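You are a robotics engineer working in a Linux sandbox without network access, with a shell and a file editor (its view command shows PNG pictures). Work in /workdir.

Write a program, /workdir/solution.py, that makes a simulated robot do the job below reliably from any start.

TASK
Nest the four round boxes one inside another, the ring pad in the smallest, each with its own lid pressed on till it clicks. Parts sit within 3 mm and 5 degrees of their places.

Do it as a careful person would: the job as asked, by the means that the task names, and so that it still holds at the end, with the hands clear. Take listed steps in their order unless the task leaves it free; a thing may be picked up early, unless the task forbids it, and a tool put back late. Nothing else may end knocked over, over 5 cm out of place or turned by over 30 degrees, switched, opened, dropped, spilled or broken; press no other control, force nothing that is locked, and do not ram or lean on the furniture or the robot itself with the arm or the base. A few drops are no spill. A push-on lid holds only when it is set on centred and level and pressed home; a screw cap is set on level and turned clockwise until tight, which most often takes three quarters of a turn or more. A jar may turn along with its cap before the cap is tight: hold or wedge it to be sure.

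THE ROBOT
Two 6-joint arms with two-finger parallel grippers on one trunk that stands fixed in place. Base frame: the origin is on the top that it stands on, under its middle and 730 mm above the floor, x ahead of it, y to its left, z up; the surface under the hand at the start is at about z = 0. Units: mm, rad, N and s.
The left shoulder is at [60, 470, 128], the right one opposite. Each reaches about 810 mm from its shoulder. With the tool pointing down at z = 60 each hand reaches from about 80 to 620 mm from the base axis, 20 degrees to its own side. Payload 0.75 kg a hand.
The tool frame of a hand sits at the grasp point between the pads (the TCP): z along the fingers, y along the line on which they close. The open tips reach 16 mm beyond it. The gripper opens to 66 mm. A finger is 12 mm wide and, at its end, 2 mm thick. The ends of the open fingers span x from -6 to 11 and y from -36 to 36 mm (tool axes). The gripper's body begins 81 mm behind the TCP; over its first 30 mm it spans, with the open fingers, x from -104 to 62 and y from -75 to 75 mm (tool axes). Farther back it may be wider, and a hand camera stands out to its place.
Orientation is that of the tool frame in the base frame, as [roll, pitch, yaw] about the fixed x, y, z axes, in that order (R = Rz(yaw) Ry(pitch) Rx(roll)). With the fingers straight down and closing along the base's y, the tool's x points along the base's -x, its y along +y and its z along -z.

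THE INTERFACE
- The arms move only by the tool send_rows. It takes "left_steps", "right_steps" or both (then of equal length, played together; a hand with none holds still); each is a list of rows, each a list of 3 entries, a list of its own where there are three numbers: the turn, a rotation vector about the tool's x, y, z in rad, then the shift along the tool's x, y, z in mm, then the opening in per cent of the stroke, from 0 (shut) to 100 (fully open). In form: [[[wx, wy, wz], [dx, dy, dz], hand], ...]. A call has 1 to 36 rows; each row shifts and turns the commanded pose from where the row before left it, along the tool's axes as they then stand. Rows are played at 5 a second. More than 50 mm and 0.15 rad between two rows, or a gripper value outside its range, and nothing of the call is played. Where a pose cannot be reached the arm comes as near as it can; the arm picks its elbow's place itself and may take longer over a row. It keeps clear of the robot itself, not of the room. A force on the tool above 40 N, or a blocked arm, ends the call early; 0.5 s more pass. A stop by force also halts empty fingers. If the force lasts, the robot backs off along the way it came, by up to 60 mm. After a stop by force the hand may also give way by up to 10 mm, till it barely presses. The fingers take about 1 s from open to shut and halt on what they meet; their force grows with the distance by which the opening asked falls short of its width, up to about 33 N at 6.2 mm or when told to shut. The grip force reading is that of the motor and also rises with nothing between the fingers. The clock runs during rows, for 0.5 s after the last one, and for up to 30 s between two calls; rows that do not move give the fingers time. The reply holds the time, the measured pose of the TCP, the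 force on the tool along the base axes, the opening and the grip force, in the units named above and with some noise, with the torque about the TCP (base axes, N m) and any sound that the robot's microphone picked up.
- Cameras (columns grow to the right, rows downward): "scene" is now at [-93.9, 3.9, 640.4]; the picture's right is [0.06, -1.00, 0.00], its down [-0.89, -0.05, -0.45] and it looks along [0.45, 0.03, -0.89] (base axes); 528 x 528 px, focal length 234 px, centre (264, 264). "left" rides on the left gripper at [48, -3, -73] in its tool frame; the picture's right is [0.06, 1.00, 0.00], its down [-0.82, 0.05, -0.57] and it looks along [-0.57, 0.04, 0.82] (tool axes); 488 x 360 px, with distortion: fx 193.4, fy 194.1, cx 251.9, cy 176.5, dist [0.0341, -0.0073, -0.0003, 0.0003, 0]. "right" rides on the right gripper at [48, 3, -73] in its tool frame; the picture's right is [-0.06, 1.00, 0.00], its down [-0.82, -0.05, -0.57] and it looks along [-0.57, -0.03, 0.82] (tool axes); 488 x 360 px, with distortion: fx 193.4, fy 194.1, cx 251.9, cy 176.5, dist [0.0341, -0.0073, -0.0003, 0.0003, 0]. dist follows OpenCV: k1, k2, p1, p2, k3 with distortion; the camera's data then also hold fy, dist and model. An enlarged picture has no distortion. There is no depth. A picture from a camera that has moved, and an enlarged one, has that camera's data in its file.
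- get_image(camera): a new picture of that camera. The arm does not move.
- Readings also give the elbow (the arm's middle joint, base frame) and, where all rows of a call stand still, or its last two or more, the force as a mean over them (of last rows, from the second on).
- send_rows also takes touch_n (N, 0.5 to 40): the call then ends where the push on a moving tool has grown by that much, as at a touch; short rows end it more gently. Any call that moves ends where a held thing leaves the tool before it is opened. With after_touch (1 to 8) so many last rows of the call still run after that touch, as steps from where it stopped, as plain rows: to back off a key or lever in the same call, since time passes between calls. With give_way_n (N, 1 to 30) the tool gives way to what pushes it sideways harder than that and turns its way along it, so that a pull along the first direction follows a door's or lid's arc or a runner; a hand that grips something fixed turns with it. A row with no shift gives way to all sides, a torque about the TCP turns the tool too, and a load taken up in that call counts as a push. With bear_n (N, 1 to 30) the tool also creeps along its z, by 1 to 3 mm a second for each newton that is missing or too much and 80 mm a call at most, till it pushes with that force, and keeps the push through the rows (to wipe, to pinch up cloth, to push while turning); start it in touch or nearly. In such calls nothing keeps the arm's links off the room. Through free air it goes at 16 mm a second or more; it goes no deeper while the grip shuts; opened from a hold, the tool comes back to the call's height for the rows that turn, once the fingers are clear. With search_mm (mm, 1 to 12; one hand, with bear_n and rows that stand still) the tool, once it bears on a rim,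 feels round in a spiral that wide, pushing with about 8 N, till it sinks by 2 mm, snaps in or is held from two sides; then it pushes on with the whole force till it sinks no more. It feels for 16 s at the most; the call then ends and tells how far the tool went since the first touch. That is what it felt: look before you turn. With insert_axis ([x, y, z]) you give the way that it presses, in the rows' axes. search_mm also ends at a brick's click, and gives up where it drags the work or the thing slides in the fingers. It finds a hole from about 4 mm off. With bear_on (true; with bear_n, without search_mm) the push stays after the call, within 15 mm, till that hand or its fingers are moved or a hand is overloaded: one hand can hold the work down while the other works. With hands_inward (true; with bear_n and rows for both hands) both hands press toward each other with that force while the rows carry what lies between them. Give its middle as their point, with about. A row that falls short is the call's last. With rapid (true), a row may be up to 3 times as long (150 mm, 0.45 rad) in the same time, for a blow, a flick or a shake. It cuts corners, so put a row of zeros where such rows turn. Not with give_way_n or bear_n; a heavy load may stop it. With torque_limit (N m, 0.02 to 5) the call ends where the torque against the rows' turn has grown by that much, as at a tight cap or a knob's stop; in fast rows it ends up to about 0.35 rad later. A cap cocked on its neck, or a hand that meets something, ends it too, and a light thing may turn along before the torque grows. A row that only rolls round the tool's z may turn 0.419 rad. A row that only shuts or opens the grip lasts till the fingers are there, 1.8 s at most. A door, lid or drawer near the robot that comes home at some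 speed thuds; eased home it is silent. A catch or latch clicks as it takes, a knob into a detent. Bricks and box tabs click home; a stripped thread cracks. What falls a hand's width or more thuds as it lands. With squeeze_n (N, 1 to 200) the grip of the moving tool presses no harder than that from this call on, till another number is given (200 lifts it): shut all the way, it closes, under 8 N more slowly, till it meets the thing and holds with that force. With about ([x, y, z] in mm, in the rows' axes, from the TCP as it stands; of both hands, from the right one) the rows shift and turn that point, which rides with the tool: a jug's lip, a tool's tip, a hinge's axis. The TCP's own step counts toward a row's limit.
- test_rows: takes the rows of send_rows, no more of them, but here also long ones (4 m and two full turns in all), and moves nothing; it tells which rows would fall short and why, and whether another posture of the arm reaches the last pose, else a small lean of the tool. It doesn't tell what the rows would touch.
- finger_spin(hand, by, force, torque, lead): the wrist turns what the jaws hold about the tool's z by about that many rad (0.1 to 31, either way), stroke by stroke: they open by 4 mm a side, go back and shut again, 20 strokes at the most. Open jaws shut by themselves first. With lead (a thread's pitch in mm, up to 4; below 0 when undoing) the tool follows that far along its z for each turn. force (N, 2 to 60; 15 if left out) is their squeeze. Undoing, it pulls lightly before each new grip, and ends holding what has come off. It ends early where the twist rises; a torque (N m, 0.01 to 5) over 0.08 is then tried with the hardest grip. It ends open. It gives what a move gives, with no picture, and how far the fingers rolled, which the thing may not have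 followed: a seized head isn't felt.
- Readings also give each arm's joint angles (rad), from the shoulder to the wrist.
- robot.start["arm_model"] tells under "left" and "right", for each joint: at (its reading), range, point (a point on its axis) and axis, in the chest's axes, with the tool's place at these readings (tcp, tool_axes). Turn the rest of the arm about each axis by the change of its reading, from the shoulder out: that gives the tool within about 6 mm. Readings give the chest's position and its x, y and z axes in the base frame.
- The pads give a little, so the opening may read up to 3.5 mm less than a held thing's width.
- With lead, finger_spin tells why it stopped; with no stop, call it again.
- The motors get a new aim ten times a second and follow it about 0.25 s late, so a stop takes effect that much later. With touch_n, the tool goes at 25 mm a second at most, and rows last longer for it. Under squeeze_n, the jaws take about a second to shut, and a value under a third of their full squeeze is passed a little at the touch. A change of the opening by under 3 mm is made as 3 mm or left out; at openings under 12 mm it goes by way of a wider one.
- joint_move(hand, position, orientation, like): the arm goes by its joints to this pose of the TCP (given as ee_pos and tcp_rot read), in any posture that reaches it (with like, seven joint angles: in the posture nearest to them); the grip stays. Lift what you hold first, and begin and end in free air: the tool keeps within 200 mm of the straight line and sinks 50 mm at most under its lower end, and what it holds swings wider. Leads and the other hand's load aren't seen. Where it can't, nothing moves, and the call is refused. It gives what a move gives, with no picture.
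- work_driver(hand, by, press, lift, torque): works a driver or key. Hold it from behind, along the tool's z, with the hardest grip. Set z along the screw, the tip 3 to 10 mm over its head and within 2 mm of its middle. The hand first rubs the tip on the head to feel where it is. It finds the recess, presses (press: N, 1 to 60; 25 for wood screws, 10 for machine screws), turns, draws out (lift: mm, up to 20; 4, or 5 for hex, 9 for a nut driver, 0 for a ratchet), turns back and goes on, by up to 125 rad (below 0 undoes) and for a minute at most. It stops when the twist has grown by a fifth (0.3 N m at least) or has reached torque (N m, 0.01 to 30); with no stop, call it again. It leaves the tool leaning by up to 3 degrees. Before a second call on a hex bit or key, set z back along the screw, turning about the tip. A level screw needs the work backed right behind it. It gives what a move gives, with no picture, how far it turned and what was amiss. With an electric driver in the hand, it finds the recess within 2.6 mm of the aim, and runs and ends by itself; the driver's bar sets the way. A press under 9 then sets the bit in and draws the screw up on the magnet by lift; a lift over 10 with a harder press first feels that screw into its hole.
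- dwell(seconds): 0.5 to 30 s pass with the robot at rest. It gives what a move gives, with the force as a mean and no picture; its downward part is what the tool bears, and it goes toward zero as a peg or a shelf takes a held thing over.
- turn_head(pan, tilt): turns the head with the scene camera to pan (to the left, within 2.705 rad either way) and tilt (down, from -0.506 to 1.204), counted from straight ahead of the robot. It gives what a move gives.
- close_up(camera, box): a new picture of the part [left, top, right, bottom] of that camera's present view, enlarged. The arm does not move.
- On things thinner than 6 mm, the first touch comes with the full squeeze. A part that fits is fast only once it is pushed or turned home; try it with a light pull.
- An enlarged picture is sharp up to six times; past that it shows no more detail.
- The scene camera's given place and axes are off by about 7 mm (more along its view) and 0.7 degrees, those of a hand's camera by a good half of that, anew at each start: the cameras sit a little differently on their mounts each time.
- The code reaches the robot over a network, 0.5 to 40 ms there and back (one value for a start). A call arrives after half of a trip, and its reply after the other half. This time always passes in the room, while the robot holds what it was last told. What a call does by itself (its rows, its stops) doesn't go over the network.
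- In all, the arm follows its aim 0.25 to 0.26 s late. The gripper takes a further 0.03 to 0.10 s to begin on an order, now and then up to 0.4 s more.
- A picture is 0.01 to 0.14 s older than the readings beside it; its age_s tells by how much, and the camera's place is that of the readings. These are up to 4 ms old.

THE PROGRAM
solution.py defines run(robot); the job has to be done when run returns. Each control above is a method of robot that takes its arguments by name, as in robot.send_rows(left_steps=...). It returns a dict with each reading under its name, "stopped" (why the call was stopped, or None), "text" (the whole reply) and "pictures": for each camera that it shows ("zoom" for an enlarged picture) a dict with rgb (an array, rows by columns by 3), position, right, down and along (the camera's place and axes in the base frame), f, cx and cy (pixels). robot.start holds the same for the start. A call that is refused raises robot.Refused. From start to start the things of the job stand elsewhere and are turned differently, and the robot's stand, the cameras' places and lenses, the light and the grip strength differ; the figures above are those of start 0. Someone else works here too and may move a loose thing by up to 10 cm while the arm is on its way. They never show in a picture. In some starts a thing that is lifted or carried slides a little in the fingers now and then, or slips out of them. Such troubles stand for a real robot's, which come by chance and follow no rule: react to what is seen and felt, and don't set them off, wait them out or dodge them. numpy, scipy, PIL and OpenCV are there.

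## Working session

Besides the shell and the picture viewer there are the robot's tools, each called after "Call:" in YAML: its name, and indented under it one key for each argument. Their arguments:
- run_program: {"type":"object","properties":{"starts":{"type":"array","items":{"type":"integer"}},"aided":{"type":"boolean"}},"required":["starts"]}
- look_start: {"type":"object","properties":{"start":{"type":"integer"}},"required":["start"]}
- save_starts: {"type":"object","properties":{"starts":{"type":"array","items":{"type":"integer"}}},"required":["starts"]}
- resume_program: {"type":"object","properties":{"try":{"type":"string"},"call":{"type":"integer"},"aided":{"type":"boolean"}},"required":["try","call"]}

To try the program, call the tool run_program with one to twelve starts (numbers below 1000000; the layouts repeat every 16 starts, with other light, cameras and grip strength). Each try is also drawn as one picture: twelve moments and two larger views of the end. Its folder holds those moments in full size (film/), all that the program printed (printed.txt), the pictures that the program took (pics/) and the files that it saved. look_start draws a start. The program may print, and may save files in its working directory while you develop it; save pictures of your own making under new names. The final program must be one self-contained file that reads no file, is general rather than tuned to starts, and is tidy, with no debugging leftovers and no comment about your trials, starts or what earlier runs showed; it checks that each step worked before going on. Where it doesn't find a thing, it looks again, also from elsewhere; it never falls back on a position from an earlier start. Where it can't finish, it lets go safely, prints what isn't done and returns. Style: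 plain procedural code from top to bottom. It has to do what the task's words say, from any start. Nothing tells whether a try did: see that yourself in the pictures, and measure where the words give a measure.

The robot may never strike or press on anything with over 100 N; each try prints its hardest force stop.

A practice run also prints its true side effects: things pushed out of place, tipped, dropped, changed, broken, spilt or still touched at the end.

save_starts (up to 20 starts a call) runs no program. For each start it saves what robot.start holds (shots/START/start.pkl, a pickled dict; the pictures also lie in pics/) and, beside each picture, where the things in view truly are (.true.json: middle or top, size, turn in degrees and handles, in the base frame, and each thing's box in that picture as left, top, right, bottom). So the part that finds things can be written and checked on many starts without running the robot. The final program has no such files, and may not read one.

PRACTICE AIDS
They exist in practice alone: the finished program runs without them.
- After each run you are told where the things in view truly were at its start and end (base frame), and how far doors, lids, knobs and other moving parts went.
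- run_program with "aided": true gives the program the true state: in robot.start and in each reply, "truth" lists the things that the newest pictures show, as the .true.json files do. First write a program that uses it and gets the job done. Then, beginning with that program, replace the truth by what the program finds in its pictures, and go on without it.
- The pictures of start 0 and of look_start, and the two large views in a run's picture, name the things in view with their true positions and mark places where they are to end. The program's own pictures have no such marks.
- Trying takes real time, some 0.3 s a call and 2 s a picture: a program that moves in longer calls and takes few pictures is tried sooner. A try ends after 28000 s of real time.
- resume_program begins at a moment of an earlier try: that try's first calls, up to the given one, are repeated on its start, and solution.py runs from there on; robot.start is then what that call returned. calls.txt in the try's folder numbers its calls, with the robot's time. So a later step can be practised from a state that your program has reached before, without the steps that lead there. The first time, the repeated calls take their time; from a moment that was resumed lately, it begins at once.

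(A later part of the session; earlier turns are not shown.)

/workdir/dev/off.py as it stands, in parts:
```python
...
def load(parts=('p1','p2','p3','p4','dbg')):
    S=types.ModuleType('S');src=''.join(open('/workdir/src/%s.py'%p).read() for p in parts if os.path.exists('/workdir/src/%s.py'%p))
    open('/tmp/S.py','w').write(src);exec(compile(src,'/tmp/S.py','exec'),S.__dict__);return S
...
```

```bash
cd /workdir && cat dev/bench.py dev/replay.py dev/again.py | cut -c1-220
```

```text
"""bench.py RUNGLOB t1 [draw t0] : open-loop replay of the current source on logged pictures; traces go to /tmp/bench/"""
import os;os.environ['OMP_NUM_THREADS']=os.environ['OPENBLAS_NUM_THREADS']='1'
from off import *
cv2.setNumThreads(1)
class Done(BaseException): pass
def sig(name,kw):
    if name!='send_rows': return (name,kw.get('hand'))
    h='left' if 'left_steps' in kw else 'right'
    return (h,round(kw[h+'_steps'][-1][2])>0 and round(kw[h+'_steps'][-1][2]/8),)
def go(d,t1=1e9,t0=None,src=None,edit=None):
    src=src or open('/workdir/solution.py').read()
    if edit: src=edit(src)
    S=types.ModuleType('S');exec(compile(src,'/workdir/solution.py','exec'),S.__dict__)
    L=loadlog(d);k=[0];last=[None,L[0]['r']];W=[None]
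    nw=S.new_world
    def new_world(r): W[0]=nw(r);return W[0]
    S.new_world=new_world
    picks=[l.split() for l in open(d+'/trace.txt') if ' PICK ' in l];pk=S.pick
    def pick(world,part,plan,*a):
        w=next((w for w in picks if float(w[0])>=S.CLOCK[0]-1.5 and w[2]+' '+w[3]==part.name),None)
        if w:
            plan.hand=[h for h in world.hands if h.name==w[4]][0];plan.grasp=S.new_grasp(part,float(w[6]),int(w[8]));plan.taking,plan.bearing=float(w[10]),float(w[11])
        return pk(world,part,plan,*a)
    S.pick=pick
    ispic=lambda i:L[i]['call'] in('get_image','close_up')
    def step():
        k[0]+=1
        if k[0]>=len(L) or L[k[0]]['r'].get('time',0)>t1+.5: raise Done
        if not ispic(k[0]): last[:]=sig(L[k[0]]['call'],L[k[0]]['kw']),L[k[0]]['r']
    def call(name):
        def f(**kw):
            if k[0]+1>=len(L): raise Done
            if name in('get_image','close_up'):
                skipped=False
                while not ispic(k[0]+1):
                    step();skipped=True;S.note(W[0],last[1])
                    if k[0]+1>=len(L): raise Done
                step();e=L[k[0]]
                if e['kw']['camera']!=kw['camera']: S.trace('DIVERGED',k[0],kw,e['kw']);raise Done
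                p=pic(d,k[0],next(iter(e['r']['pictures'])))
                return dict(e['r'],pictures={'zoom':p,kw['camera']:p})
            s=sig(name,kw);j=k[0]+1
            while j<len(L) and not ispic(j) and sig(L[j]['call'],L[j]['kw'])!=s: j+=1
            if j<len(L) and not ispic(j) and (j==k[0]+1 or s!=last[0]):
                while k[0]<j: step()
            elif s!=last[0] and not ispic(k[0]+1): step()
            return dict(last[1],pictures={})
        return f
    robot=types.SimpleNamespace(start=start_of(d,L),Refused=KeyError,**{n:call(n) for n in ('send_rows','test_rows','get_image','close_up','joint_move','dwell','turn_head')})
    ims=[]
    def draw(world,views,parts,found,step):
        if t0 is not None and S.CLOCK[0]>=t0-.5:
            for v in views:
                if HAND and v.eye.name=='scene': continue
                im=overlay(S,world,v,found,step,k=1.3 if v.eye.name!='scene' else .9);cv2.putText(im,'%.0f %s'%(S.CLOCK[0],d[-2:]),(5,20),0,.6,(0,255,255),2)
                c=np.zeros((476,636,3),np.uint8);c[:im.shape[0],:im.shape[1]]=im[:476,:636];ims.append(c)
    S.DRAW[0]=draw;S.save_logs=lambda r:None;S.checkpoint=lambda w,n:None;S.print=lambda *a:None
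    os.chdir('/tmp')
    try: S.run(robot)
    except Done: pass
    S.ims=ims;S.world=W[0]
    return S
HAND='hand' in sys.argv
def show(ims,n=6):
    ims=ims[:n]
    while len(ims)%2: ims.append(ims[0]*0)
    cv2.imwrite('/tmp/m.png',np.vstack([np.hstack(ims[i:i+2]) for i in range(0,len(ims),2)]))
def one(a):
    d,t1=a;S=go(d,t1);os.makedirs('/tmp/bench/'+os.path.basename(d),exist_ok=True);open('/tmp/bench/%s/trace.txt'%os.path.basename(d),'w').write('\n'.join(S.TRACE)+'\n')
if __name__=='__main__':
    ds=sorted(d for g in sys.argv[1].split(',') for d in glob.glob('/workdir/runs/'+g+'*'));t1=float(sys.argv[2])
    if len(sys.argv)>3:
        t0=float(sys.argv[3]);S=go(ds[0],t1,t0);show(S.ims)
        print('\n'.join(l[:170] for l in S.TRACE if float(l[:5])>=t0-.5 and ' move' not in l))
    else:
        import multiprocessing as mp
        os.system('rm -rf /tmp/bench');mp.Pool(2).map(one,[(d,t1) for d in ds],1)
"""replay.py RUN t0 t1 [own] : rerun a try's program on its logged replies and draw the fits between two times"""
from off import *
d=glob.glob('/workdir/runs/'+sys.argv[1]+'*')[0];t0,t1=float(sys.argv[2]),float(sys.argv[3])
src=open('/workdir/solution.py' if 'own' in sys.argv else d+'/solution.py').read()
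S=types.ModuleType('S');open('/tmp/S.py','w').write(src);exec(compile(src,'/tmp/S.py','exec'),S.__dict__)
L=loadlog(d);k=[0]
class Done(BaseException): pass
def call(name):
    def f(**kw):
        k[0]+=1
        if k[0]>=len(L) or L[k[0]]['r'].get('time',0)>t1+.5: raise Done
        e=L[k[0]];assert e['call']==name,(k[0],name,e['call'])
        r=dict(e['r']);r['pictures']={c:pic(d,k[0],c) for c in e['r']['pictures']} if name in('get_image','close_up') else {}
        return r
    return f
robot=types.SimpleNamespace(start=start_of(d,L),Refused=KeyError,**{n:call(n) for n in ('send_rows','test_rows','get_image','close_up','joint_move','dwell','turn_head')})
ims=[]
def draw(world,views,parts,found,step):
    if S.CLOCK[0]>=t0-.5:
        for v in views:
            im=overlay(S,world,v,found,step,k=1.3 if v.eye.name!='scene' else .9);cv2.putText(im,'%.0f'%S.CLOCK[0],(5,20),0,.6,(0,255,255),2)
            c=np.zeros((476,636,3),np.uint8);c[:im.shape[0],:im.shape[1]]=im[:476,:636];ims.append(c)
S.DRAW[0]=draw;S.save_logs=lambda r:None;S.checkpoint=lambda w,n:None
os.chdir('/tmp')
try: S.run(robot)
except Done: pass
except AssertionError as e: print("diverged",e)
print('\n'.join(l[:200] for l in S.TRACE if float(l[:5])>=t0-.5 and 'move' not in l))
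ims=ims[:6]
while len(ims)%2: ims.append(ims[0]*0)
cv2.imwrite('/tmp/m.png',np.vstack([np.hstack(ims[i:i+2]) for i in range(0,len(ims),2)]))
"""again.py RUN checkpoint name.. : search anew, with the current source, in the survey before a checkpoint"""
from off import *
S=load();d=glob.glob('/workdir/runs/'+sys.argv[1]+'*')[0];L=loadlog(d)
w,st=pickle.load(open(d+'/cp_'+sys.argv[2]+'.pkl','rb'))
k=int([l for l in open(d+'/trace.txt') if 'CHECKPOINT '+sys.argv[2] in l][0].split()[-1])
w.views=[]
for i in (k-1,k):
    v=S.new_view(pic(d,i),w.eye,w.gains['scene']);v.hidden=S.robot_mask(w,v);w.views.append(v)
w.board=S.find_board(w.views)
for n in sys.argv[3:]: w.parts[n].known=False
S.search_all(w,w.views)
print('\n'.join(l for l in S.TRACE if 'cand' in l or 'way' in l and int(l.split('/')[0].split()[-1])>60))
for n in sys.argv[3:]: p=w.parts[n];print(n,p.known,p.p,S.tilt_of(p),p.met,p.expected)
ims=[]
for v in w.views:
    like=S.likeness(v.rgb,w.parts[sys.argv[3]].colour)
    ims.append(np.vstack([overlay(S,w,v,k=1.2),cv2.resize((np.dstack([like]*3)*255).astype(np.uint8),None,fx=1.2,fy=1.2)]))
cv2.imwrite('/tmp/m.png',np.hstack(ims))
```

```bash
cd /workdir && cp -r src src_030 && cat src/x3.py | head -32; python3 - <<'E'
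import pickle,numpy as np
s=pickle.load(open('/workdir/shots/0/start.pkl','rb'))
print(np.round(s['arm_model']['left']['range'],2).tolist())
E
grep -h CHECKPOINT runs/029_start149/trace.txt | tail -7 | head -2; grep -h CHECKPOINT runs/029_start157/trace.txt | tail -7 | head -2;  grep -h CHECKPOINT runs/029_start152/trace.txt | tail -7 | head -2
```

```text
DEPTH = [8]
def run(robot):
    robot = logged(robot)
    try:
        world = begin(robot)
        P = dict(world.parts)
        for name in ('pink box', 'yellow box'):
          for depth in (22, 16, 12, 9):
            DEPTH[0] = depth
            box = P[name]
            if not box.known: survey(world)
            home = level(box.p) + BOARD * UP
            plan = plan_for(world, box, home, 40); hand = plan.hand
            try:
                pick(world, box, plan)
                trace('DEPTH', depth, 'true', box.h + BOARD - hand.p[2])
                for k in range(2):
                    rise(world, hand, 22, 30)
                    loosen(world, box, [3, 3, 3, .2, .1, .1])
                    look(world, hand, [box], 15, True); look_at_load(world, hand, [], 4)
                move(world, hand, *load_pose(plan, home + 4 * UP), 30)
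                look_at_load(world, hand, [], 4)
                move(world, hand, *load_pose(plan, home - 1 * UP), 30)
                let_go(world, hand, 17); rise(world, hand, 45)
                look(world, hand, [box], 9, True)
            except RuntimeError as e:
                trace('ERR', e); hand.load = None; box.holder = None
                put(world, box, home, np.eye(3), [10, 10, 1, .01, .01, .001])
                set_opening(world, hand, 17); rise(world, hand, 45); look(world, hand, [box], 20, True)
    finally:
        save_logs(robot)
[[-3.05, 3.05], [-1.82, 1.22], [0.0, 0.0], [0.03, 3.11], [-3.05, 3.05], [-1.83, 2.2], [-3.05, 3.05]]
  339 CHECKPOINT close_box_pink_0 call 227
  370 CHECKPOINT close_box_pink_1 call 244
  364 CHECKPOINT close_box_yellow_0 call 218
  398 CHECKPOINT close_box_yellow_1 call 235
  351 CHECKPOINT close_box_yellow_0 call 222
  388 CHECKPOINT close_box_yellow_1 call 241
```

```bash
cd /workdir && ls && wc -l src/*.py && cat mk.sh && cat src/p1.py
```

```text
__pycache__
chk.sh
dev
final_030.py
m.png
mk.sh
mont.py
pics
runs
shots
solution.py
src
src_017
src_019
src_025
src_027
src_030
start0
sum.sh
tab.py
tr.sh
   39 src/dbg.py
  688 src/p1.py
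  229 src/p2.py
  192 src/p3.py
  421 src/p4.py
   29 src/x1.py
   26 src/x2.py
   31 src/x3.py
   15 src/x4.py
   29 src/x5.py
   28 src/x6.py
   10 src/x7.py
   17 src/x8.py
 1754 total
#!/bin/bash
cd /workdir/src; cat p1.py p2.py p3.py p4.py dbg.py "$@" > ../solution.py; python3 -m py_compile ../solution.py && (python3 -m pyflakes ../solution.py 2>/dev/null | head)
"""Nest four round boxes, the ring pad in the smallest, and press each lid on till it clicks.

One Kalman filter holds the poses of all parts, the pose of the scene camera and the errors of both arms.
Every picture updates it by the outlines of the parts. Lengths are in mm, angles in rad.
"""
from types import SimpleNamespace as Record

import cv2
import numpy as np
from scipy.linalg import block_diag
from scipy.spatial.transform import Rotation

UP = np.array([0.0, 0.0, 1.0])

# The things on the table.
BOARD = 9.0  # height of the board's top
BOARD_SIZE = np.array([320, 660])
WOOD = np.array([1.0, 0.85, 0.6])  # the board's colour, which serves for the white balance
FLOOR = 3.0  # thickness of a box's floor and of a lid's top
KNOB_R, KNOB_H = 8.0, 14.0
SMALL = 26.0  # a part under this radius fits between the fingers
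# Radius at the foot, radius at the top, inner radius, height.
SHAPES = {
    'teal box': (76.0, 75.75, 73.3, 95.35), 'pink box': (58.05, 57.75, 55.0, 72.3),
    'yellow box': (40.0, 39.6, 36.95, 49.2), 'purple box': (21.9, 21.7, 18.95, 25.75),
    'teal lid': (79.25, 79.35, 0, 22.25), 'pink lid': (61.15, 61.35, 0, 20.15),
    'yellow lid': (43.2, 43.45, 0, 17.0), 'purple lid': (24.95, 25.05, 0, 13.7),
    'grey pad': (17.65, 17.4, 0, 18.8)}
# Middle and spread of the hue in degrees, and the saturations between which the colour fades in.
COLOURS = {'teal': (183, 35, 0.15, 0.40), 'pink': (-10, 28, 0.12, 0.25), 'yellow': (43, 30, 0.35, 0.55),
           'purple': (-78, 50, 0.08, 0.24), 'wood': (38, 18, 0.15, 0.22)}

# The robot.
POST_R = 32.0  # radius of the post that carries the head
JOINTS = [0, 1, 3, 4, 5, 6]  # the six of the seven angles that move
TIP = np.array([2.5, 0.0, 16.0])  # the point between the fingertips, from the TCP
WRIST = 216.0  # from that point back to the wrist
REACH = 575.0  # the farthest that the wrist is taken from the shoulder
STROKE = 66.0
LEANS = np.radians([0, 5, -5, 10, -10, 15, -15, 20, 25, 30, 35])
SHY = 9.0  # room for a finger between two boxes is made by setting the inner one this far off the middle
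# Doubt about an arm: joint zeros, sag, base shift and turn, tool shift and turn, and what holds only nearby.
ARM_DOUBT = np.repeat([0.035, 0.015, 7.0, 0.01, 1.0, 0.008, 0.25, 0.001], [6, 4, 3, 3, 3, 3, 3, 3])


# ---------------------------------------------------------------- geometry

def turn(vector):
    return cv2.Rodrigues(np.array(vector, float))[0]


def turn_vector(matrix):
    return Rotation.from_matrix(matrix).as_rotvec()


def length(v):
    return np.linalg.norm(v, axis=-1)


def unit(v):
    return v / np.maximum(length(v), 1e-12)[..., None]


def level(v):
    return v * [1, 1, 0]


def angle_between(a, b):
    return np.arctan2(length(np.cross(a, b)), a @ b)


def turn_onto(a, b):
    return turn(unit(np.cross(a, b)) * angle_between(a, b))


def cross_matrix(v):
    return np.array([[0, -v[2], v[1]], [v[2], 0, -v[0]], [-v[1], v[0], 0]])


def nearest_rotation(columns):
    u, _, vt = np.linalg.svd(np.array(columns, float).T)
    return u @ vt


def ramp(x, low, high):
    return np.clip((x - low) / (high - low), 0, 1)


def aim(bearing, lean=0.0):
    """Tool axes with the fingers pointing down and leaning towards the bearing."""
    return turn(bearing * UP) @ turn([0, -lean, 0]) @ np.diag([-1.0, 1.0, -1.0])


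def twist_at(p, axes):
    """Turns shifts along the axes and turns about them at p into a motion about the origin."""
    twist = np.zeros((6, 6))
    twist[:3, :3] = twist[3:, 3:] = axes
    twist[:3, 3:] = cross_matrix(p) @ axes
    return twist


def finger_points(gap, side, taper=0.37, last=84):
    """Edges of a finger, from the point midway between the tips, in tool axes."""
    back = np.arange(0, last + 1, 7.0)
    inner = [np.c_[x * np.minimum(5 + 0.37 * back, 29), side * (gap / 2 + 0.1 * back), -back] for x in (-1, 1)]
    outer = [np.c_[x * np.minimum(5 + taper * back, 29), side * (gap / 2 + np.minimum(1 + 0.42 * back, 26)), -back]
             for x in (-1, 1)]
    return np.vstack(inner + outer)


def body_points():
    """The gripper's rail, camera and camera mount, from the point midway between the tips."""
    rail = [(x, y, z) for x in (-33, 0, 33) for y in np.linspace(-75, 75, 7) for z in (-84, -120)]
    cameras = [(x, y, z) for x, low in ((60, -86), (-70, -95), (-106, -95)) for y in (-24, 0, 24) for z in (low, -150)]
    return np.array(rail + cameras, float)


# ---------------------------------------------------------------- the arms' model

def read_pose(hand, q):
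    """The TCP, the tool's axes, and the joints' axes and places, as the motors tell them."""
    R, shift, axes, points = np.eye(3), np.zeros(3), [], []
    for axis, point, angle in zip(hand.axes, hand.points, q - hand.at):
        axes.append(R @ axis)
        points.append(R @ point + shift)
        step = turn(axis * angle)
        shift = R @ (point - step @ point) + shift
        R = R @ step
    return R @ hand.tcp + shift, R @ hand.tool, np.array(axes), np.array(points)


def weight_levers(hand, q):
    p, _, axes, points = read_pose(hand, q)
    return np.cross(axes[1:5], np.array([points[4], points[4], p, p]) - points[1:5])[:, 2] / 400


def true_pose(hand, q):
    """Like read_pose, but for the point between the fingertips and with the arm's errors as far as known."""
    e = hand.errors
    p, R, axes, points = read_pose(hand, q + e[:6] + np.r_[0, e[6:10] * weight_levers(hand, q), 0])
    base = turn(e[13:16])
    shift = hand.shoulder - base @ hand.shoulder + e[10:13]
    return (base @ (p + R @ (TIP + e[16:19])) + shift + e[22:25], turn(e[25:28]) @ base @ R @ turn(e[19:22]),
            axes @ base.T, points @ base.T + shift)


def jacobian(p, axes, points):
    return np.vstack([np.cross(axes, p - points).T, axes.T])


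def solve(pose_of, hand, p, R, q):
    """Joint angles near q that give this pose."""
    for _ in range(40):
        p_now, R_now, axes, points = pose_of(hand, q)
        step = np.linalg.solve(jacobian(p_now, axes, points), np.r_[p - p_now, turn_vector(R @ R_now.T)])
        q = q + step / max(1, np.abs(step).max() / 0.3)
        q[2] = max(q[2], 0.06)
        if np.abs(step).max() < 2e-5:
            break
    return q


# ---------------------------------------------------------------- the filter

def new_slot(world, doubt):
    start = len(world.state)
    world.state = np.r_[world.state, np.zeros(len(doubt))]
    world.cov = block_diag(world.cov, np.diag(np.square(doubt)))
    return slice(start, len(world.state))


def refresh(world):
    """Work out every pose from the filter's state, and how it changes with the state."""
    for hand in world.hands:
        hand.errors = world.state[hand.slot]
        hand.p, hand.R, axes, hand.joints = true_pose(hand, hand.q)
        joints = jacobian(np.zeros(3), axes, hand.joints)
        hand.twist = np.zeros((6, len(world.state)))
        hand.twist[:, hand.slot] = np.hstack([joints, joints[:, 1:5] * weight_levers(hand, hand.q),
                                              twist_at(hand.shoulder, np.eye(3)), twist_at(hand.p, hand.R),
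                                              twist_at(hand.p, np.eye(3))])
        hand.eye.p, hand.eye.R = hand.p + hand.R @ hand.mount.p, hand.R @ hand.mount.R
        hand.eye.twist = hand.twist
    for thing in [world.eye, *world.parts.values()]:
        state, holder = world.state[thing.slot], thing.holder
        thing.p, thing.R = state[:3].copy(), turn(state[3:]) @ thing.base
        thing.twist = np.zeros((6, len(world.state)))
        if holder is not None:
            thing.p, thing.R = holder.p + holder.R @ thing.p, holder.R @ thing.R
            thing.twist += holder.twist
        thing.twist[:, thing.slot] = twist_at(thing.p, np.eye(3) if holder is None else holder.R)


def loosen(world, thing, doubt):
    """Forget how well the thing's pose was known."""
    world.cov[thing.slot, :] = world.cov[:, thing.slot] = 0
    world.cov[thing.slot, thing.slot] = np.diag(np.square(doubt))


def put(world, thing, p, R, doubt, holder=None):
    """Give a thing a new pose, from now on at rest or fixed to the holder."""
    if holder is not None:
        p, R = holder.R.T @ (p - holder.p), holder.R.T @ R
    thing.holder, thing.base = holder, R
    world.state[thing.slot] = np.r_[p, 0, 0, 0]
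    loosen(world, thing, doubt)
    refresh(world)


def pin(world, thing, entry, value, doubt):
    """Tell the filter one entry of a thing's pose."""
    i = thing.slot.start + entry
    gain = world.cov[:, i] / (world.cov[i, i] + doubt ** 2)
    world.state = world.state + gain * (value - world.state[i])
    world.cov = world.cov - np.outer(gain, world.cov[i])
    refresh(world)


def known_parts(world):
    return [part for part in world.parts.values() if part.known]


def names(parts):
    return [part.name for part in parts]


def floor_of(box):
    return box.p + FLOOR * UP


def rim_of(box):
    return box.p + box.h * UP


def tilt_of(part):
    return angle_between(part.R[:, 2], UP)


def apart(a, b):
    return length(level(a - b))


def is_inside(part, box):
    return part.r < box.inner and apart(part.p, box.p) < box.inner - part.r + 4 and part.holder is None


def container_of(world, part):
    boxes = [box for box in known_parts(world) if is_inside(part, box)]
    return min(boxes, key=lambda box: box.r, default=None)


def with_contents(world, part):
    return [part] + [other for other in known_parts(world) if is_inside(other, part)]


def jostle(world, part, doubt):
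    """Allow for a part having slid, with all that stands in it."""
    for axis in (0, 1):
        rows = [other.slot.start + axis for other in with_contents(world, part)]
        world.cov[np.ix_(rows, rows)] += doubt ** 2


def overhang(world, p):
    """How far a place lies beyond the board's nearest edge, and which way that edge faces."""
    off = (p - world.board)[:2]
    beyond = np.abs(off) - BOARD_SIZE / 2
    return beyond.max(), np.eye(3)[beyond.argmax()] * np.sign(off[beyond.argmax()])


def stands_flat(world, part):
    """Tell whether the part stands level on the board, beside it or in a box, and if so let the filter know."""
    box = container_of(world, part)
    ground = BOARD if overhang(world, part.p)[0] < part.r / 2 else 0.0
    height = part.under + (ground if box is None else floor_of(box)[2])
    if part.holder is None and abs(part.p[2] - height) > 0.5: trace('   dz', part.name, part.p[2] - height, tilt_of(part))
    if part.holder is not None or tilt_of(part) > min(0.07, 2.5 / part.r) or abs(part.p[2] - height) > 2.8:
        return False
    for entry, value, doubt in zip((2, 3, 4), (height, *turn_vector(part.base.T)), (0.1, 0.001, 0.001)):
        pin(world, part, entry, value, doubt)
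    return True


# ---------------------------------------------------------------- pictures

def given_eye(picture):
    return Record(p=np.array(picture['position'], float),
                  R=nearest_rotation([picture['right'], picture['down'], picture['along']]))


def hue_and_saturation(rgb):
    a = rgb[..., 0] - (rgb[..., 1] + rgb[..., 2]) / 2
    b = (rgb[..., 1] - rgb[..., 2]) * 0.866
    return np.degrees(np.arctan2(b, a)), np.hypot(a, b) / (rgb.max(-1) + 12)


def likeness(rgb, colour):
    hue, saturation = hue_and_saturation(rgb)
    if colour == 'grey':
        warm = np.maximum(ramp(np.abs(hue - 40), 85, 45), ramp(saturation, 0.12, 0.07))
        return ramp(saturation, 0.28, 0.21) * warm * ramp(rgb.max(-1), 45, 70)
    middle, spread, low, high = COLOURS[colour]
    off = np.abs((hue - middle + 180) % 360 - 180)
    return ramp(off, 1.3 * spread, 0.6 * spread) * ramp(saturation, low, high)


def new_view(picture, eye, gain=1.0):
    dist = picture.get('dist')
    return Record(eye=eye, rgb=cv2.GaussianBlur(picture['rgb'].astype(np.float32), (0, 0), 0.6) * gain,
                  f=np.array([picture['f'], picture.get('fy', picture['f'])]),
                  centre=np.array([picture['cx'], picture['cy']]) - 0.5,
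                  dist=np.zeros(5) if dist is None else np.array(dist))


def project(view, points):
    local = (points - view.eye.p) @ view.eye.R
    xy = local[..., :2] / np.maximum(local[..., 2:], 1.0)
    k1, k2, p1, p2, _ = view.dist
    x, y = xy[..., 0], xy[..., 1]
    rr = np.minimum(x * x + y * y, 3.5)
    radial = 1 + k1 * rr + k2 * rr * rr
    bent = np.stack([x * radial + 2 * p1 * x * y + p2 * (rr + 2 * x * x),
                     y * radial + p1 * (rr + 2 * y * y) + 2 * p2 * x * y], -1)
    return bent * view.f + view.centre


def sample(image, pixels):
    pixels = pixels.astype(np.float32)
    return cv2.remap(image, pixels[..., 0], pixels[..., 1], cv2.INTER_LINEAR, borderMode=cv2.BORDER_REPLICATE)


def white_balance(picture):
    """Gains that give the board its usual colour: it has the commonest tint that wood takes in warm or cold light."""
    view = new_view(picture, given_eye(picture))
    pixels = project(view, np.mgrid[150:430:6.0, -300:300:6.0, BOARD:BOARD + 1].reshape(3, -1).T)
    pixels = pixels[np.all((pixels > 0) & (pixels < view.rgb.shape[1::-1]), axis=1)]
    rgb = sample(cv2.GaussianBlur(view.rgb, (0, 0), 1), pixels[None])[0] + 1
    tints = np.log(rgb / WOOD / (rgb[:, 1:2] / WOOD[1]))[rgb[:, 1] > 0.5 * np.percentile(rgb[:, 1], 80)]
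    alike = length(tints[::8, None] - tints) < 0.1
    votes = alike.sum(1) * ramp(np.abs(tints[::8] @ [0.55, 0, 0.83]), 0.4, 0.1)
    gain = np.exp(-np.median(tints[alike[votes.argmax()]], axis=0))
    return (gain / gain.mean()).astype(np.float32)


def fill_hull(mask, pixels):
    corners = cv2.convexHull(np.round(pixels.clip(-5000, 5000) * 16).astype(np.int32))
    cv2.fillConvexPoly(mask, corners, 255, cv2.LINE_AA, 4)


def robot_mask(world, view):
    """Where the robot itself, or the picture's border, hides the scene."""
    mask = np.zeros(view.rgb.shape[:2], np.uint8)
    cube = np.array([(x, y, z) for x in (-1, 1) for y in (-1, 1) for z in (-1, 1)])
    for hand in world.hands:
        own = view.eye is hand.eye
        solids = [finger_points(hand.gap, side, 0.2, 70 if own else 84) @ hand.R.T + hand.p for side in (-1, 1)]
        if not own:
            wrist, elbow = hand.joints[4], hand.joints[2]
            solids += [body_points() @ hand.R.T + hand.p, np.vstack([wrist + 25 * cube, elbow + 25 * cube]),
                       np.vstack([wrist + 30 * cube, hand.p - 130 * hand.R[:, 2] + 30 * cube])]
        for points in solids:
< truncated lines 399-457 >
            pieces.append((flank, axis + 0 * flank, 0 * flank - normal, 'plain'))
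    sort = np.concatenate([np.full(len(piece[0]), piece[3]) for piece in pieces])
    return [np.concatenate([piece[i] for piece in pieces]) for i in range(3)] + [sort]


def hidden_by(part, eye, points, knob_only=False, margin=1.0):
    """Which points lie behind the part, as seen from the eye."""
    start = (points - part.p) @ part.R
    step = (eye.p - part.p) @ part.R - start
    solids = [] if knob_only else [(part.r + margin, -part.under, part.h + margin)]
    if part.kind == 'lid':
        solids.append((KNOB_R + margin, part.h, part.h + KNOB_H + margin))
    hidden = np.zeros(len(points), bool)
    climb = np.where(np.abs(step[:, 2]) < 1e-6, 1e-6, step[:, 2])
    for radius, low, high in solids:
        t0, t1 = np.sort(np.clip([(low - start[:, 2]) / climb, (high - start[:, 2]) / climb], 0, 1), axis=0)
        nearest = np.clip(-np.sum(start[:, :2] * step[:, :2], 1) / (length(step[:, :2]) ** 2 + 1e-9), t0, t1)
        least, first, last = [length(start[:, :2] + t[:, None] * step[:, :2]) for t in (nearest, t0, t1)]
        hit = (t1 > t0) & (least < radius)
        hidden |= hit & (np.maximum(first, last) > part.inner - margin) if part.kind == 'box' else hit
    return hidden


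def find_edges(view, part, others, reach):
    """Look for the part's edges within reach (mm) of where they should be."""
    scale = view.f[0] / max((part.p + part.h * part.R[:, 2] - view.eye.p) @ view.eye.R[:, 2], 60)
    reach = round(float(np.clip(reach * scale, 2, 40)))
    points, along, inward, sort = outline(part, view.eye)
    pixels = project(view, points)
    keep = sample(view.hidden, pixels[None])[0] < 0.1
    for other in others:
        if keep.any():
            keep &= ~hidden_by(other, view.eye, points, other is part)
    if not keep.any():
        return None
    points, along, inward, sort, pixels = points[keep], along[keep], inward[keep], sort[keep], pixels[keep]
    tangent = unit(project(view, points + 0.1 * along) - pixels)
    normal = tangent[:, ::-1] * [1, -1]
    normal *= -np.sign(np.sum(normal * (project(view, points + 0.1 * inward) - pixels), 1))[:, None]
    slope = np.stack([np.sum(normal * (project(view, points + 0.1 * e) - pixels), 1) for e in np.eye(3)], 1) / 0.1
    trim = round(max(3.5, 2.5 + 1.2 * scale) * 2)
    steps = np.arange(-2 * reach - 8, 2 * reach + trim + 2) / 2
    line = pixels[:, None] + steps[:, None] * normal[:, None]
    strips = [sample(view.rgb, line + k * tangent[:, None]) for k in (-1.5, 0, 1.5)]
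    profile = sum(strips) / 3
    like = likeness(profile, part.colour)
    change = np.pad(length(profile[:, 2:] - profile[:, :-2]) / (profile[:, 1:-1].mean(2) + 30), ((0, 0), (1, 1)))
    inside = np.max([np.roll(like, k, 1) for k in (2, 3, 5)], axis=0)
    outside = np.minimum(np.roll(like, -3, 1), np.roll(like, -5, 1))
    if part.kind == 'pad':
        brightness = profile.mean(2) + 1
        outside *= ramp(np.roll(brightness, -4, 1) / np.roll(brightness, 4, 1), 0.5, 0.75)
    shaded = np.maximum(like, ramp(profile.max(2), 50, 30))
    both_sides = np.minimum(np.roll(like, 6, 1), np.roll(shaded, -trim, 1))
    drop = np.where(sort[:, None] == 'trim', both_sides, inside - outside)
    strength = cv2.blur(change, (3, 1)) * (sample(view.hidden, line) < 0.5)
    best = (drop.clip(0) * strength * (np.abs(steps) <= reach) / (1 + (steps / reach) ** 2)).argmax(1)
    rows = np.arange(len(best))
    # The two edges of a rim that looks thin blur into one, so its middle is measured.
    width = (part.top - part.inner) * np.abs(np.sum(slope * inward, 1))
    thin = (sort == 'rim') & (width < 3.6)
    span = np.arange(-10, 5)
    window = rows[:, None], (best[:, None] + span).clip(0, len(steps) - 1)
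    counts = span >= -4 - 2 * np.where(thin, width, 0)[:, None]
    weight = counts * change[window] ** np.where(thin, 1, 2)[:, None]
    offset = np.sum(weight * steps[window[1]], 1) / (weight.sum(1) + 1e-9) + thin * width / 2
    across = length(strips[0] - strips[2]) / 3 / (profile.mean(2) + 30)
    good = (drop[rows, best] > 0.35) & (strength[rows, best] > 0.03)
    good &= np.sum(counts * across[window], 1) < 0.55 * np.sum(counts * change[window], 1)
    faint = thin | (like[:, np.abs(steps) <= 3].min(1) > 0.5) & (part.kind != 'pad')
    motion = np.hstack([slope, np.cross(points, slope)])[good] @ (part.twist - view.eye.twist)
    return Record(part=part, expected=np.sum(good | ~faint), motion=motion, offset=offset[good],
                  reach=np.full(good.sum(), reach), tolerance=max(1.0, 0.35 * scale),
                  view=view, pixels=pixels[good], normal=normal[good],  # trace(
                  noise=np.hypot(1.0 + thin[good], 0.7 * length(slope[good])))


def fit(world, views, parts, reaches):
    """Update the filter till the parts' outlines meet the edges. Notes for each part how many of them do."""
    prior, stiffness = world.state.copy(), np.linalg.inv(world.cov)
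    for reach in reaches:
        found = [find_edges(view, part, known_parts(world), reach) for view in views for part in parts]
        found = [edges for edges in found if edges is not None]
        motion = np.vstack([np.zeros((0, len(prior)))] + [edges.motion for edges in found])
        offset, noise, widest = [np.concatenate([[]] + [getattr(edges, key) for edges in found])
                                 for key in ('offset', 'noise', 'reach')]
        step = np.zeros(len(prior))
        for share in np.geomspace(1, 0.15, 6):
            scale = np.maximum(share * widest, 0.5 * noise)
            weight = 1 / (noise * (1 + ((offset - motion @ step) / scale) ** 2)) ** 2
            information = motion.T @ (motion * weight[:, None]) + stiffness
            step = np.linalg.solve(information, motion.T @ (weight * offset) - stiffness @ (world.state - prior))
        world.state = world.state + step
        refresh(world)
    cov = np.linalg.inv(information)
    world.cov = (cov + cov.T) / 2
    for part in parts:
        own = [edges for edges in found if edges.part is part]
        part.expected = sum(edges.expected for edges in own)
        part.met = sum(np.sum(np.abs(edges.offset - edges.motion @ step) < edges.tolerance) for edges in own)
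    trace_fit(world, views, parts, found, step)


# ---------------------------------------------------------------- finding things

def find_board(views):
    """The middle of the board: the place at which its outline best parts wood from what lies around it."""
    grid = np.mgrid[0:660:2.0, -500:500:2.0, BOARD:BOARD + 1][..., 0].transpose(1, 2, 0)
    wood = np.max([sample(likeness(view.rgb, 'wood') * (1 - view.hidden), project(view, grid)) for view in views], 0)
    less, even, more = [cv2.boxFilter(wood, -1, (BOARD_SIZE[::-1] // 2 + band).tolist(), normalize=False,
                                      borderType=cv2.BORDER_CONSTANT) for band in (-12, 0, 12)]
    return grid.reshape(-1, 3)[(2 * even - less - more).argmax()]


def template(part, towards):
    """For feet seen from these directions: points that have the part's colour, and points that have not."""
    def ring(radius, height, half_angle, count, side=1):
        angle = np.linspace(-half_angle, half_angle, count)
        return np.c_[side * radius * np.cos(angle), radius * np.sin(angle), np.full(count, height)]
    plain = [ring(part.r + 5, 0, 1.3, 8), ring(part.r + 5, part.h, 1.3, 8, -1)]
    if part.kind == 'box':
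        coloured = [ring(part.r, share * part.h, 1.2, 7) for share in (0.2, 0.5, 0.8)]
        coloured.append(ring(part.r - 1.5, part.h, 1.4, 5, -1))
        plain += [ring(0.7 * part.r, part.h, 2.8, 9), ring(0.3 * part.r, part.h, 2.4, 4)]
    else:
        coloured = [ring(0.85 * part.r, part.h, 2.9, 14), ring(0.55 * part.r, part.h, 2.0, 6),
                    ring(part.r, part.h / 2, 1.2, 5)]
    axes = np.stack([towards, np.cross(UP, towards), UP + 0 * towards], 1)
    return np.vstack(coloured) @ axes, np.vstack(plain) @ axes


def colour_layers(world, view, part):
    """For each pixel: how much it looks like the part, and how much it tells. What others cover tells nothing."""
    like, clear = likeness(view.rgb, part.colour), 1 - view.hidden
    for other in known_parts(world):
        if other is not part and np.all((around(other, 1) - view.eye.p) @ view.eye.R[:, 2] > 10):
            covered = np.zeros(like.shape, np.uint8)
            fill_hull(covered, project(view, around(other, 1)))
            told_apart = other.colour != part.colour and part.kind != 'pad'
            clear = np.minimum(clear, np.where(covered > 0, like * told_apart, 1))
    return np.dstack([like * clear, clear]).astype(np.float32)


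def rate_places(view, layers, part, feet):
    """How much the view looks as if the part stood at each of these places."""
    patches = cv2.dilate((layers[..., 0] > 0.5).astype(np.uint8), np.ones((25, 25)))
    pixels = project(view, feet + part.h / 2 * UP)
    near = (sample(patches, pixels[:, None])[:, 0] > 0) | (part.kind == 'box')
    rating = np.zeros(len(feet))
    if near.any():
        for points, sign in zip(template(part, unit(level(view.eye.p - feet[near]))), (1, -1)):
            seen = sample(layers, project(view, feet[near, None] + points))
            rating[near] += sign * seen[..., 0].sum(1) / (seen[..., 1].sum(1) + 2)
    if part.kind == 'box':
        # A box that leans towards the camera shows nothing but its rim.
        for left, top, width, height, _ in cv2.connectedComponentsWithStats(patches)[2][1:]:
            off = length(pixels - [left + width / 2, top + height / 2])
            if min(width, height) > 45 and off.min() < 10:
                rating[off.argmin()] = max(rating[off.argmin()], 0.55)
    return rating


def candidates(world, views, part):
    """The likeliest places of a part: on the table, or in a box that has room for it."""
    feet = np.mgrid[40:660:5.0, -520:520:5.0, BOARD:BOARD + 1].reshape(3, -1).T
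    others = [other for other in known_parts(world) if other is not part]
    for other in others:
        inside = apart(feet, other.p) < other.inner - part.r
        feet[inside, 2] = floor_of(other)[2]
        feet = feet[inside | (apart(feet, other.p) > other.r + part.r - 12)]
    for stand, radius in [(0 * UP, POST_R + 20)] + [(hand.shoulder, 80) for hand in world.hands]:
        feet = feet[apart(feet, stand) > radius + part.r]
    rating = np.max([rate_places(view, colour_layers(world, view, part), part, feet) for view in views], axis=0)
    for place in part.not_at:
        rating[apart(feet, place) < 0.6 * part.r] *= 0.6
    places = []
    while len(places) < 6 and rating.max() > 0.2:
        places.append(feet[rating.argmax()])
        trace('    cand', part.name, places[-1], rating.max())
        rating[apart(feet, places[-1]) < 0.6 * part.r] = 0
    return places + [floor_of(box) for box in others if part.kind != 'pad' and box.inner > part.r
                     and not any(is_inside(other, box) for other in others)]


def is_seen(part):
    return part.met >= max(25, 0.45 * part.expected)


def is_missed(part):
    return part.expected >= 40 and part.met < 0.35 * part.expected


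def ways_to_rest(world, part, place):
    """The likely ways: foot, turn, doubt about the tilt, favour, and the least and most overhang that suits each."""
    ways = [(place, 0 * UP, doubt, favour, -np.inf, 0 if place[2] == BOARD else np.inf)
            for doubt, favour in ((0.004, 1.1), (0.12, 1.0))]
    beyond, outwards = overhang(world, place)
    if place[2] == BOARD and beyond > -15:
        ways += [(place - 0.2 * BOARD * UP, 0.8 * BOARD / part.r * np.cross(UP, outwards), 0.06, 1.05, 0, part.r),
                 (level(place), 0 * UP, 0.004, 1.1, part.r, np.inf)]
    return ways


def search(world, views, part, places):
    """Find a part anew near one of these places, and tell whether that worked."""
    saved, best = (world.state.copy(), world.cov.copy(), part.holder, part.base, part.known), None
    for place in places:
        for foot, tilt, doubt, favour, least, most in ways_to_rest(world, part, place):
            world.state, world.cov, part.known = saved[0].copy(), saved[1].copy(), True
            put(world, part, foot + part.under * turn(tilt)[:, 2], turn(tilt), [40, 40, 2.5, doubt, doubt, 0.001])
            fit(world, views, [part], (20, 15, 10, 7, 4, 2, 1, 0))
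            beyond = overhang(world, part.p)[0]
            score = favour * part.met * (1 - 0.3 * ramp(max(least - beyond, beyond - most), 2, 8))
            trace('    way', part.name, part.p, (part.R[:2, 2] * 1000).round(), '%d/%d' % (part.met, part.expected), 'beyond', beyond, 'score', score)
            if is_seen(part) and (best is None or score > best[0]):
                best = score, part.met, part.expected, world.state, world.cov, part.base
        if best is not None and best[1] > 0.7 * best[2] > 30:
            break
    if best is None:
        world.state, world.cov, part.holder, part.base, part.known = saved
    else:
        _, part.met, part.expected, world.state, world.cov, part.base = best
    refresh(world)
    return best is not None


def observe(world, views, reach=4):
    """Update everything from the views. Gives the parts that are not where they were thought to be."""
    reaches = [*np.geomspace(reach, 0.8, int(reach ** 0.5) + 2), 0]
    parts = known_parts(world)
    for part in parts:
        world.cov[part.slot, part.slot] += np.diag(np.square([0.05] * 3 + [0.0005] * 3))
    state, cov = world.state.copy(), world.cov.copy()
    fit(world, views, parts, reaches)
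    missed = [part for part in parts if is_missed(part)]
    if missed:
        world.state, world.cov = state, cov
        refresh(world)
        fit(world, views, [part for part in parts if part.name not in names(missed)], reaches)
    for part in filter(is_seen, parts):
        stands_flat(world, part)
    return missed


def forget(world, part):
    """Mark a part and what stands in it as to be found anew."""
    part.not_at = part.not_at[-1:] + [part.p]
    for other in with_contents(world, part):
        other.known = other.placed = False


def search_all(world, views):
    for part in world.parts.values():
        if not part.known and search(world, views, part, candidates(world, views, part)):
            stands_flat(world, part)
            world.board = find_board(world.views)


def survey(world):
    """Check the whole table with the scene camera, and search for what has moved or is not yet found."""
    world.views = [take(world, world.eye, np.array([(x, side * y, 0) for x in (80, 560) for y in (-15, 440)]))
                   for side in (1, -1)]
    world.board = find_board(world.views)
    trace('   board', world.board)
    for part in observe(world, world.views):
        if part.holder is None and container_of(world, part) is None:
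            trace('MISSED', part.name, part.met, part.expected)
            forget(world, part)
    search_all(world, world.views)
```

```bash
cd /workdir && sed -n 335,402p src/p1.py
```

```text
    pixels = pixels[np.all((pixels > 0) & (pixels < view.rgb.shape[1::-1]), axis=1)]
    rgb = sample(cv2.GaussianBlur(view.rgb, (0, 0), 1), pixels[None])[0] + 1
    tints = np.log(rgb / WOOD / (rgb[:, 1:2] / WOOD[1]))[rgb[:, 1] > 0.5 * np.percentile(rgb[:, 1], 80)]
    alike = length(tints[::8, None] - tints) < 0.1
    votes = alike.sum(1) * ramp(np.abs(tints[::8] @ [0.55, 0, 0.83]), 0.4, 0.1)
    gain = np.exp(-np.median(tints[alike[votes.argmax()]], axis=0))
    return (gain / gain.mean()).astype(np.float32)


def fill_hull(mask, pixels):
    corners = cv2.convexHull(np.round(pixels.clip(-5000, 5000) * 16).astype(np.int32))
    cv2.fillConvexPoly(mask, corners, 255, cv2.LINE_AA, 4)


def robot_mask(world, view):
    """Where the robot itself, or the picture's border, hides the scene."""
    mask = np.zeros(view.rgb.shape[:2], np.uint8)
    cube = np.array([(x, y, z) for x in (-1, 1) for y in (-1, 1) for z in (-1, 1)])
    for hand in world.hands:
        own = view.eye is hand.eye
        solids = [finger_points(hand.gap, side, 0.2, 70 if own else 84) @ hand.R.T + hand.p for side in (-1, 1)]
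        if not own:
            wrist, elbow = hand.joints[4], hand.joints[2]
            solids += [body_points() @ hand.R.T + hand.p, np.vstack([wrist + 25 * cube, elbow + 25 * cube]),
                       np.vstack([wrist + 30 * cube, hand.p - 130 * hand.R[:, 2] + 30 * cube])]
        for points in solids:
            if own or np.all((points - view.eye.p) @ view.eye.R[:, 2] > 10):
                fill_hull(mask, project(view, points))
    mask[[0, -1]] = mask[:, [0, -1]] = 255
    return cv2.dilate(mask, np.ones((9, 9))).astype(np.float32) / 255


def take(world, eye, points=None):
    """A new view from this eye, enlarged to the part of it that shows the points."""
    whole = new_view(world.robot.start['pictures'][eye.name], eye)
    size = np.array(whole.rgb.shape[1::-1])
    share = 1.0
    if points is not None:
        pixels = project(whole, points).clip(0, size)
        share = max(np.max((np.ptp(pixels, axis=0) + 6) / size), 1 / 6 if eye is world.eye else 0.4)
    if share > 0.7:
        picture = world.robot.get_image(camera=eye.name)['pictures'][eye.name]
    else:
        corner = np.clip((pixels.min(0) + pixels.max(0) - share * size) / 2, 0, (1 - share) * size)
        box = np.r_[corner, corner + share * size].round().astype(int).tolist()
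        picture = world.robot.close_up(camera=eye.name, box=box)['pictures']['zoom']
    view = new_view(picture, eye, world.gains[eye.name])
    view.hidden = robot_mask(world, view)
    return view


def around(part, margin):
    """Points that enclose a part."""
    angle = np.arange(12) * np.pi / 6
    ring = np.c_[np.cos(angle), np.sin(angle), 0 * angle] * (part.r + margin)
    return np.vstack([ring - margin / 2 * UP, ring + (part.h + margin / 2) * UP]) @ part.R.T + part.p


# ---------------------------------------------------------------- outlines

def outline(part, eye, count=120):
    """Visible edge points, their directions, steps towards the coloured side, and the sort of each edge."""
    axis = part.R[:, 2]
    angle = np.linspace(0, 2 * np.pi, count, endpoint=False)
    out = np.outer(np.cos(angle), part.R[:, 0]) + np.outer(np.sin(angle), part.R[:, 1])
    along = np.cross(axis, out)
    facing = np.sum(out * unit(eye.p - part.p - part.r * out), axis=1)
    top = part.p + part.h * axis
```

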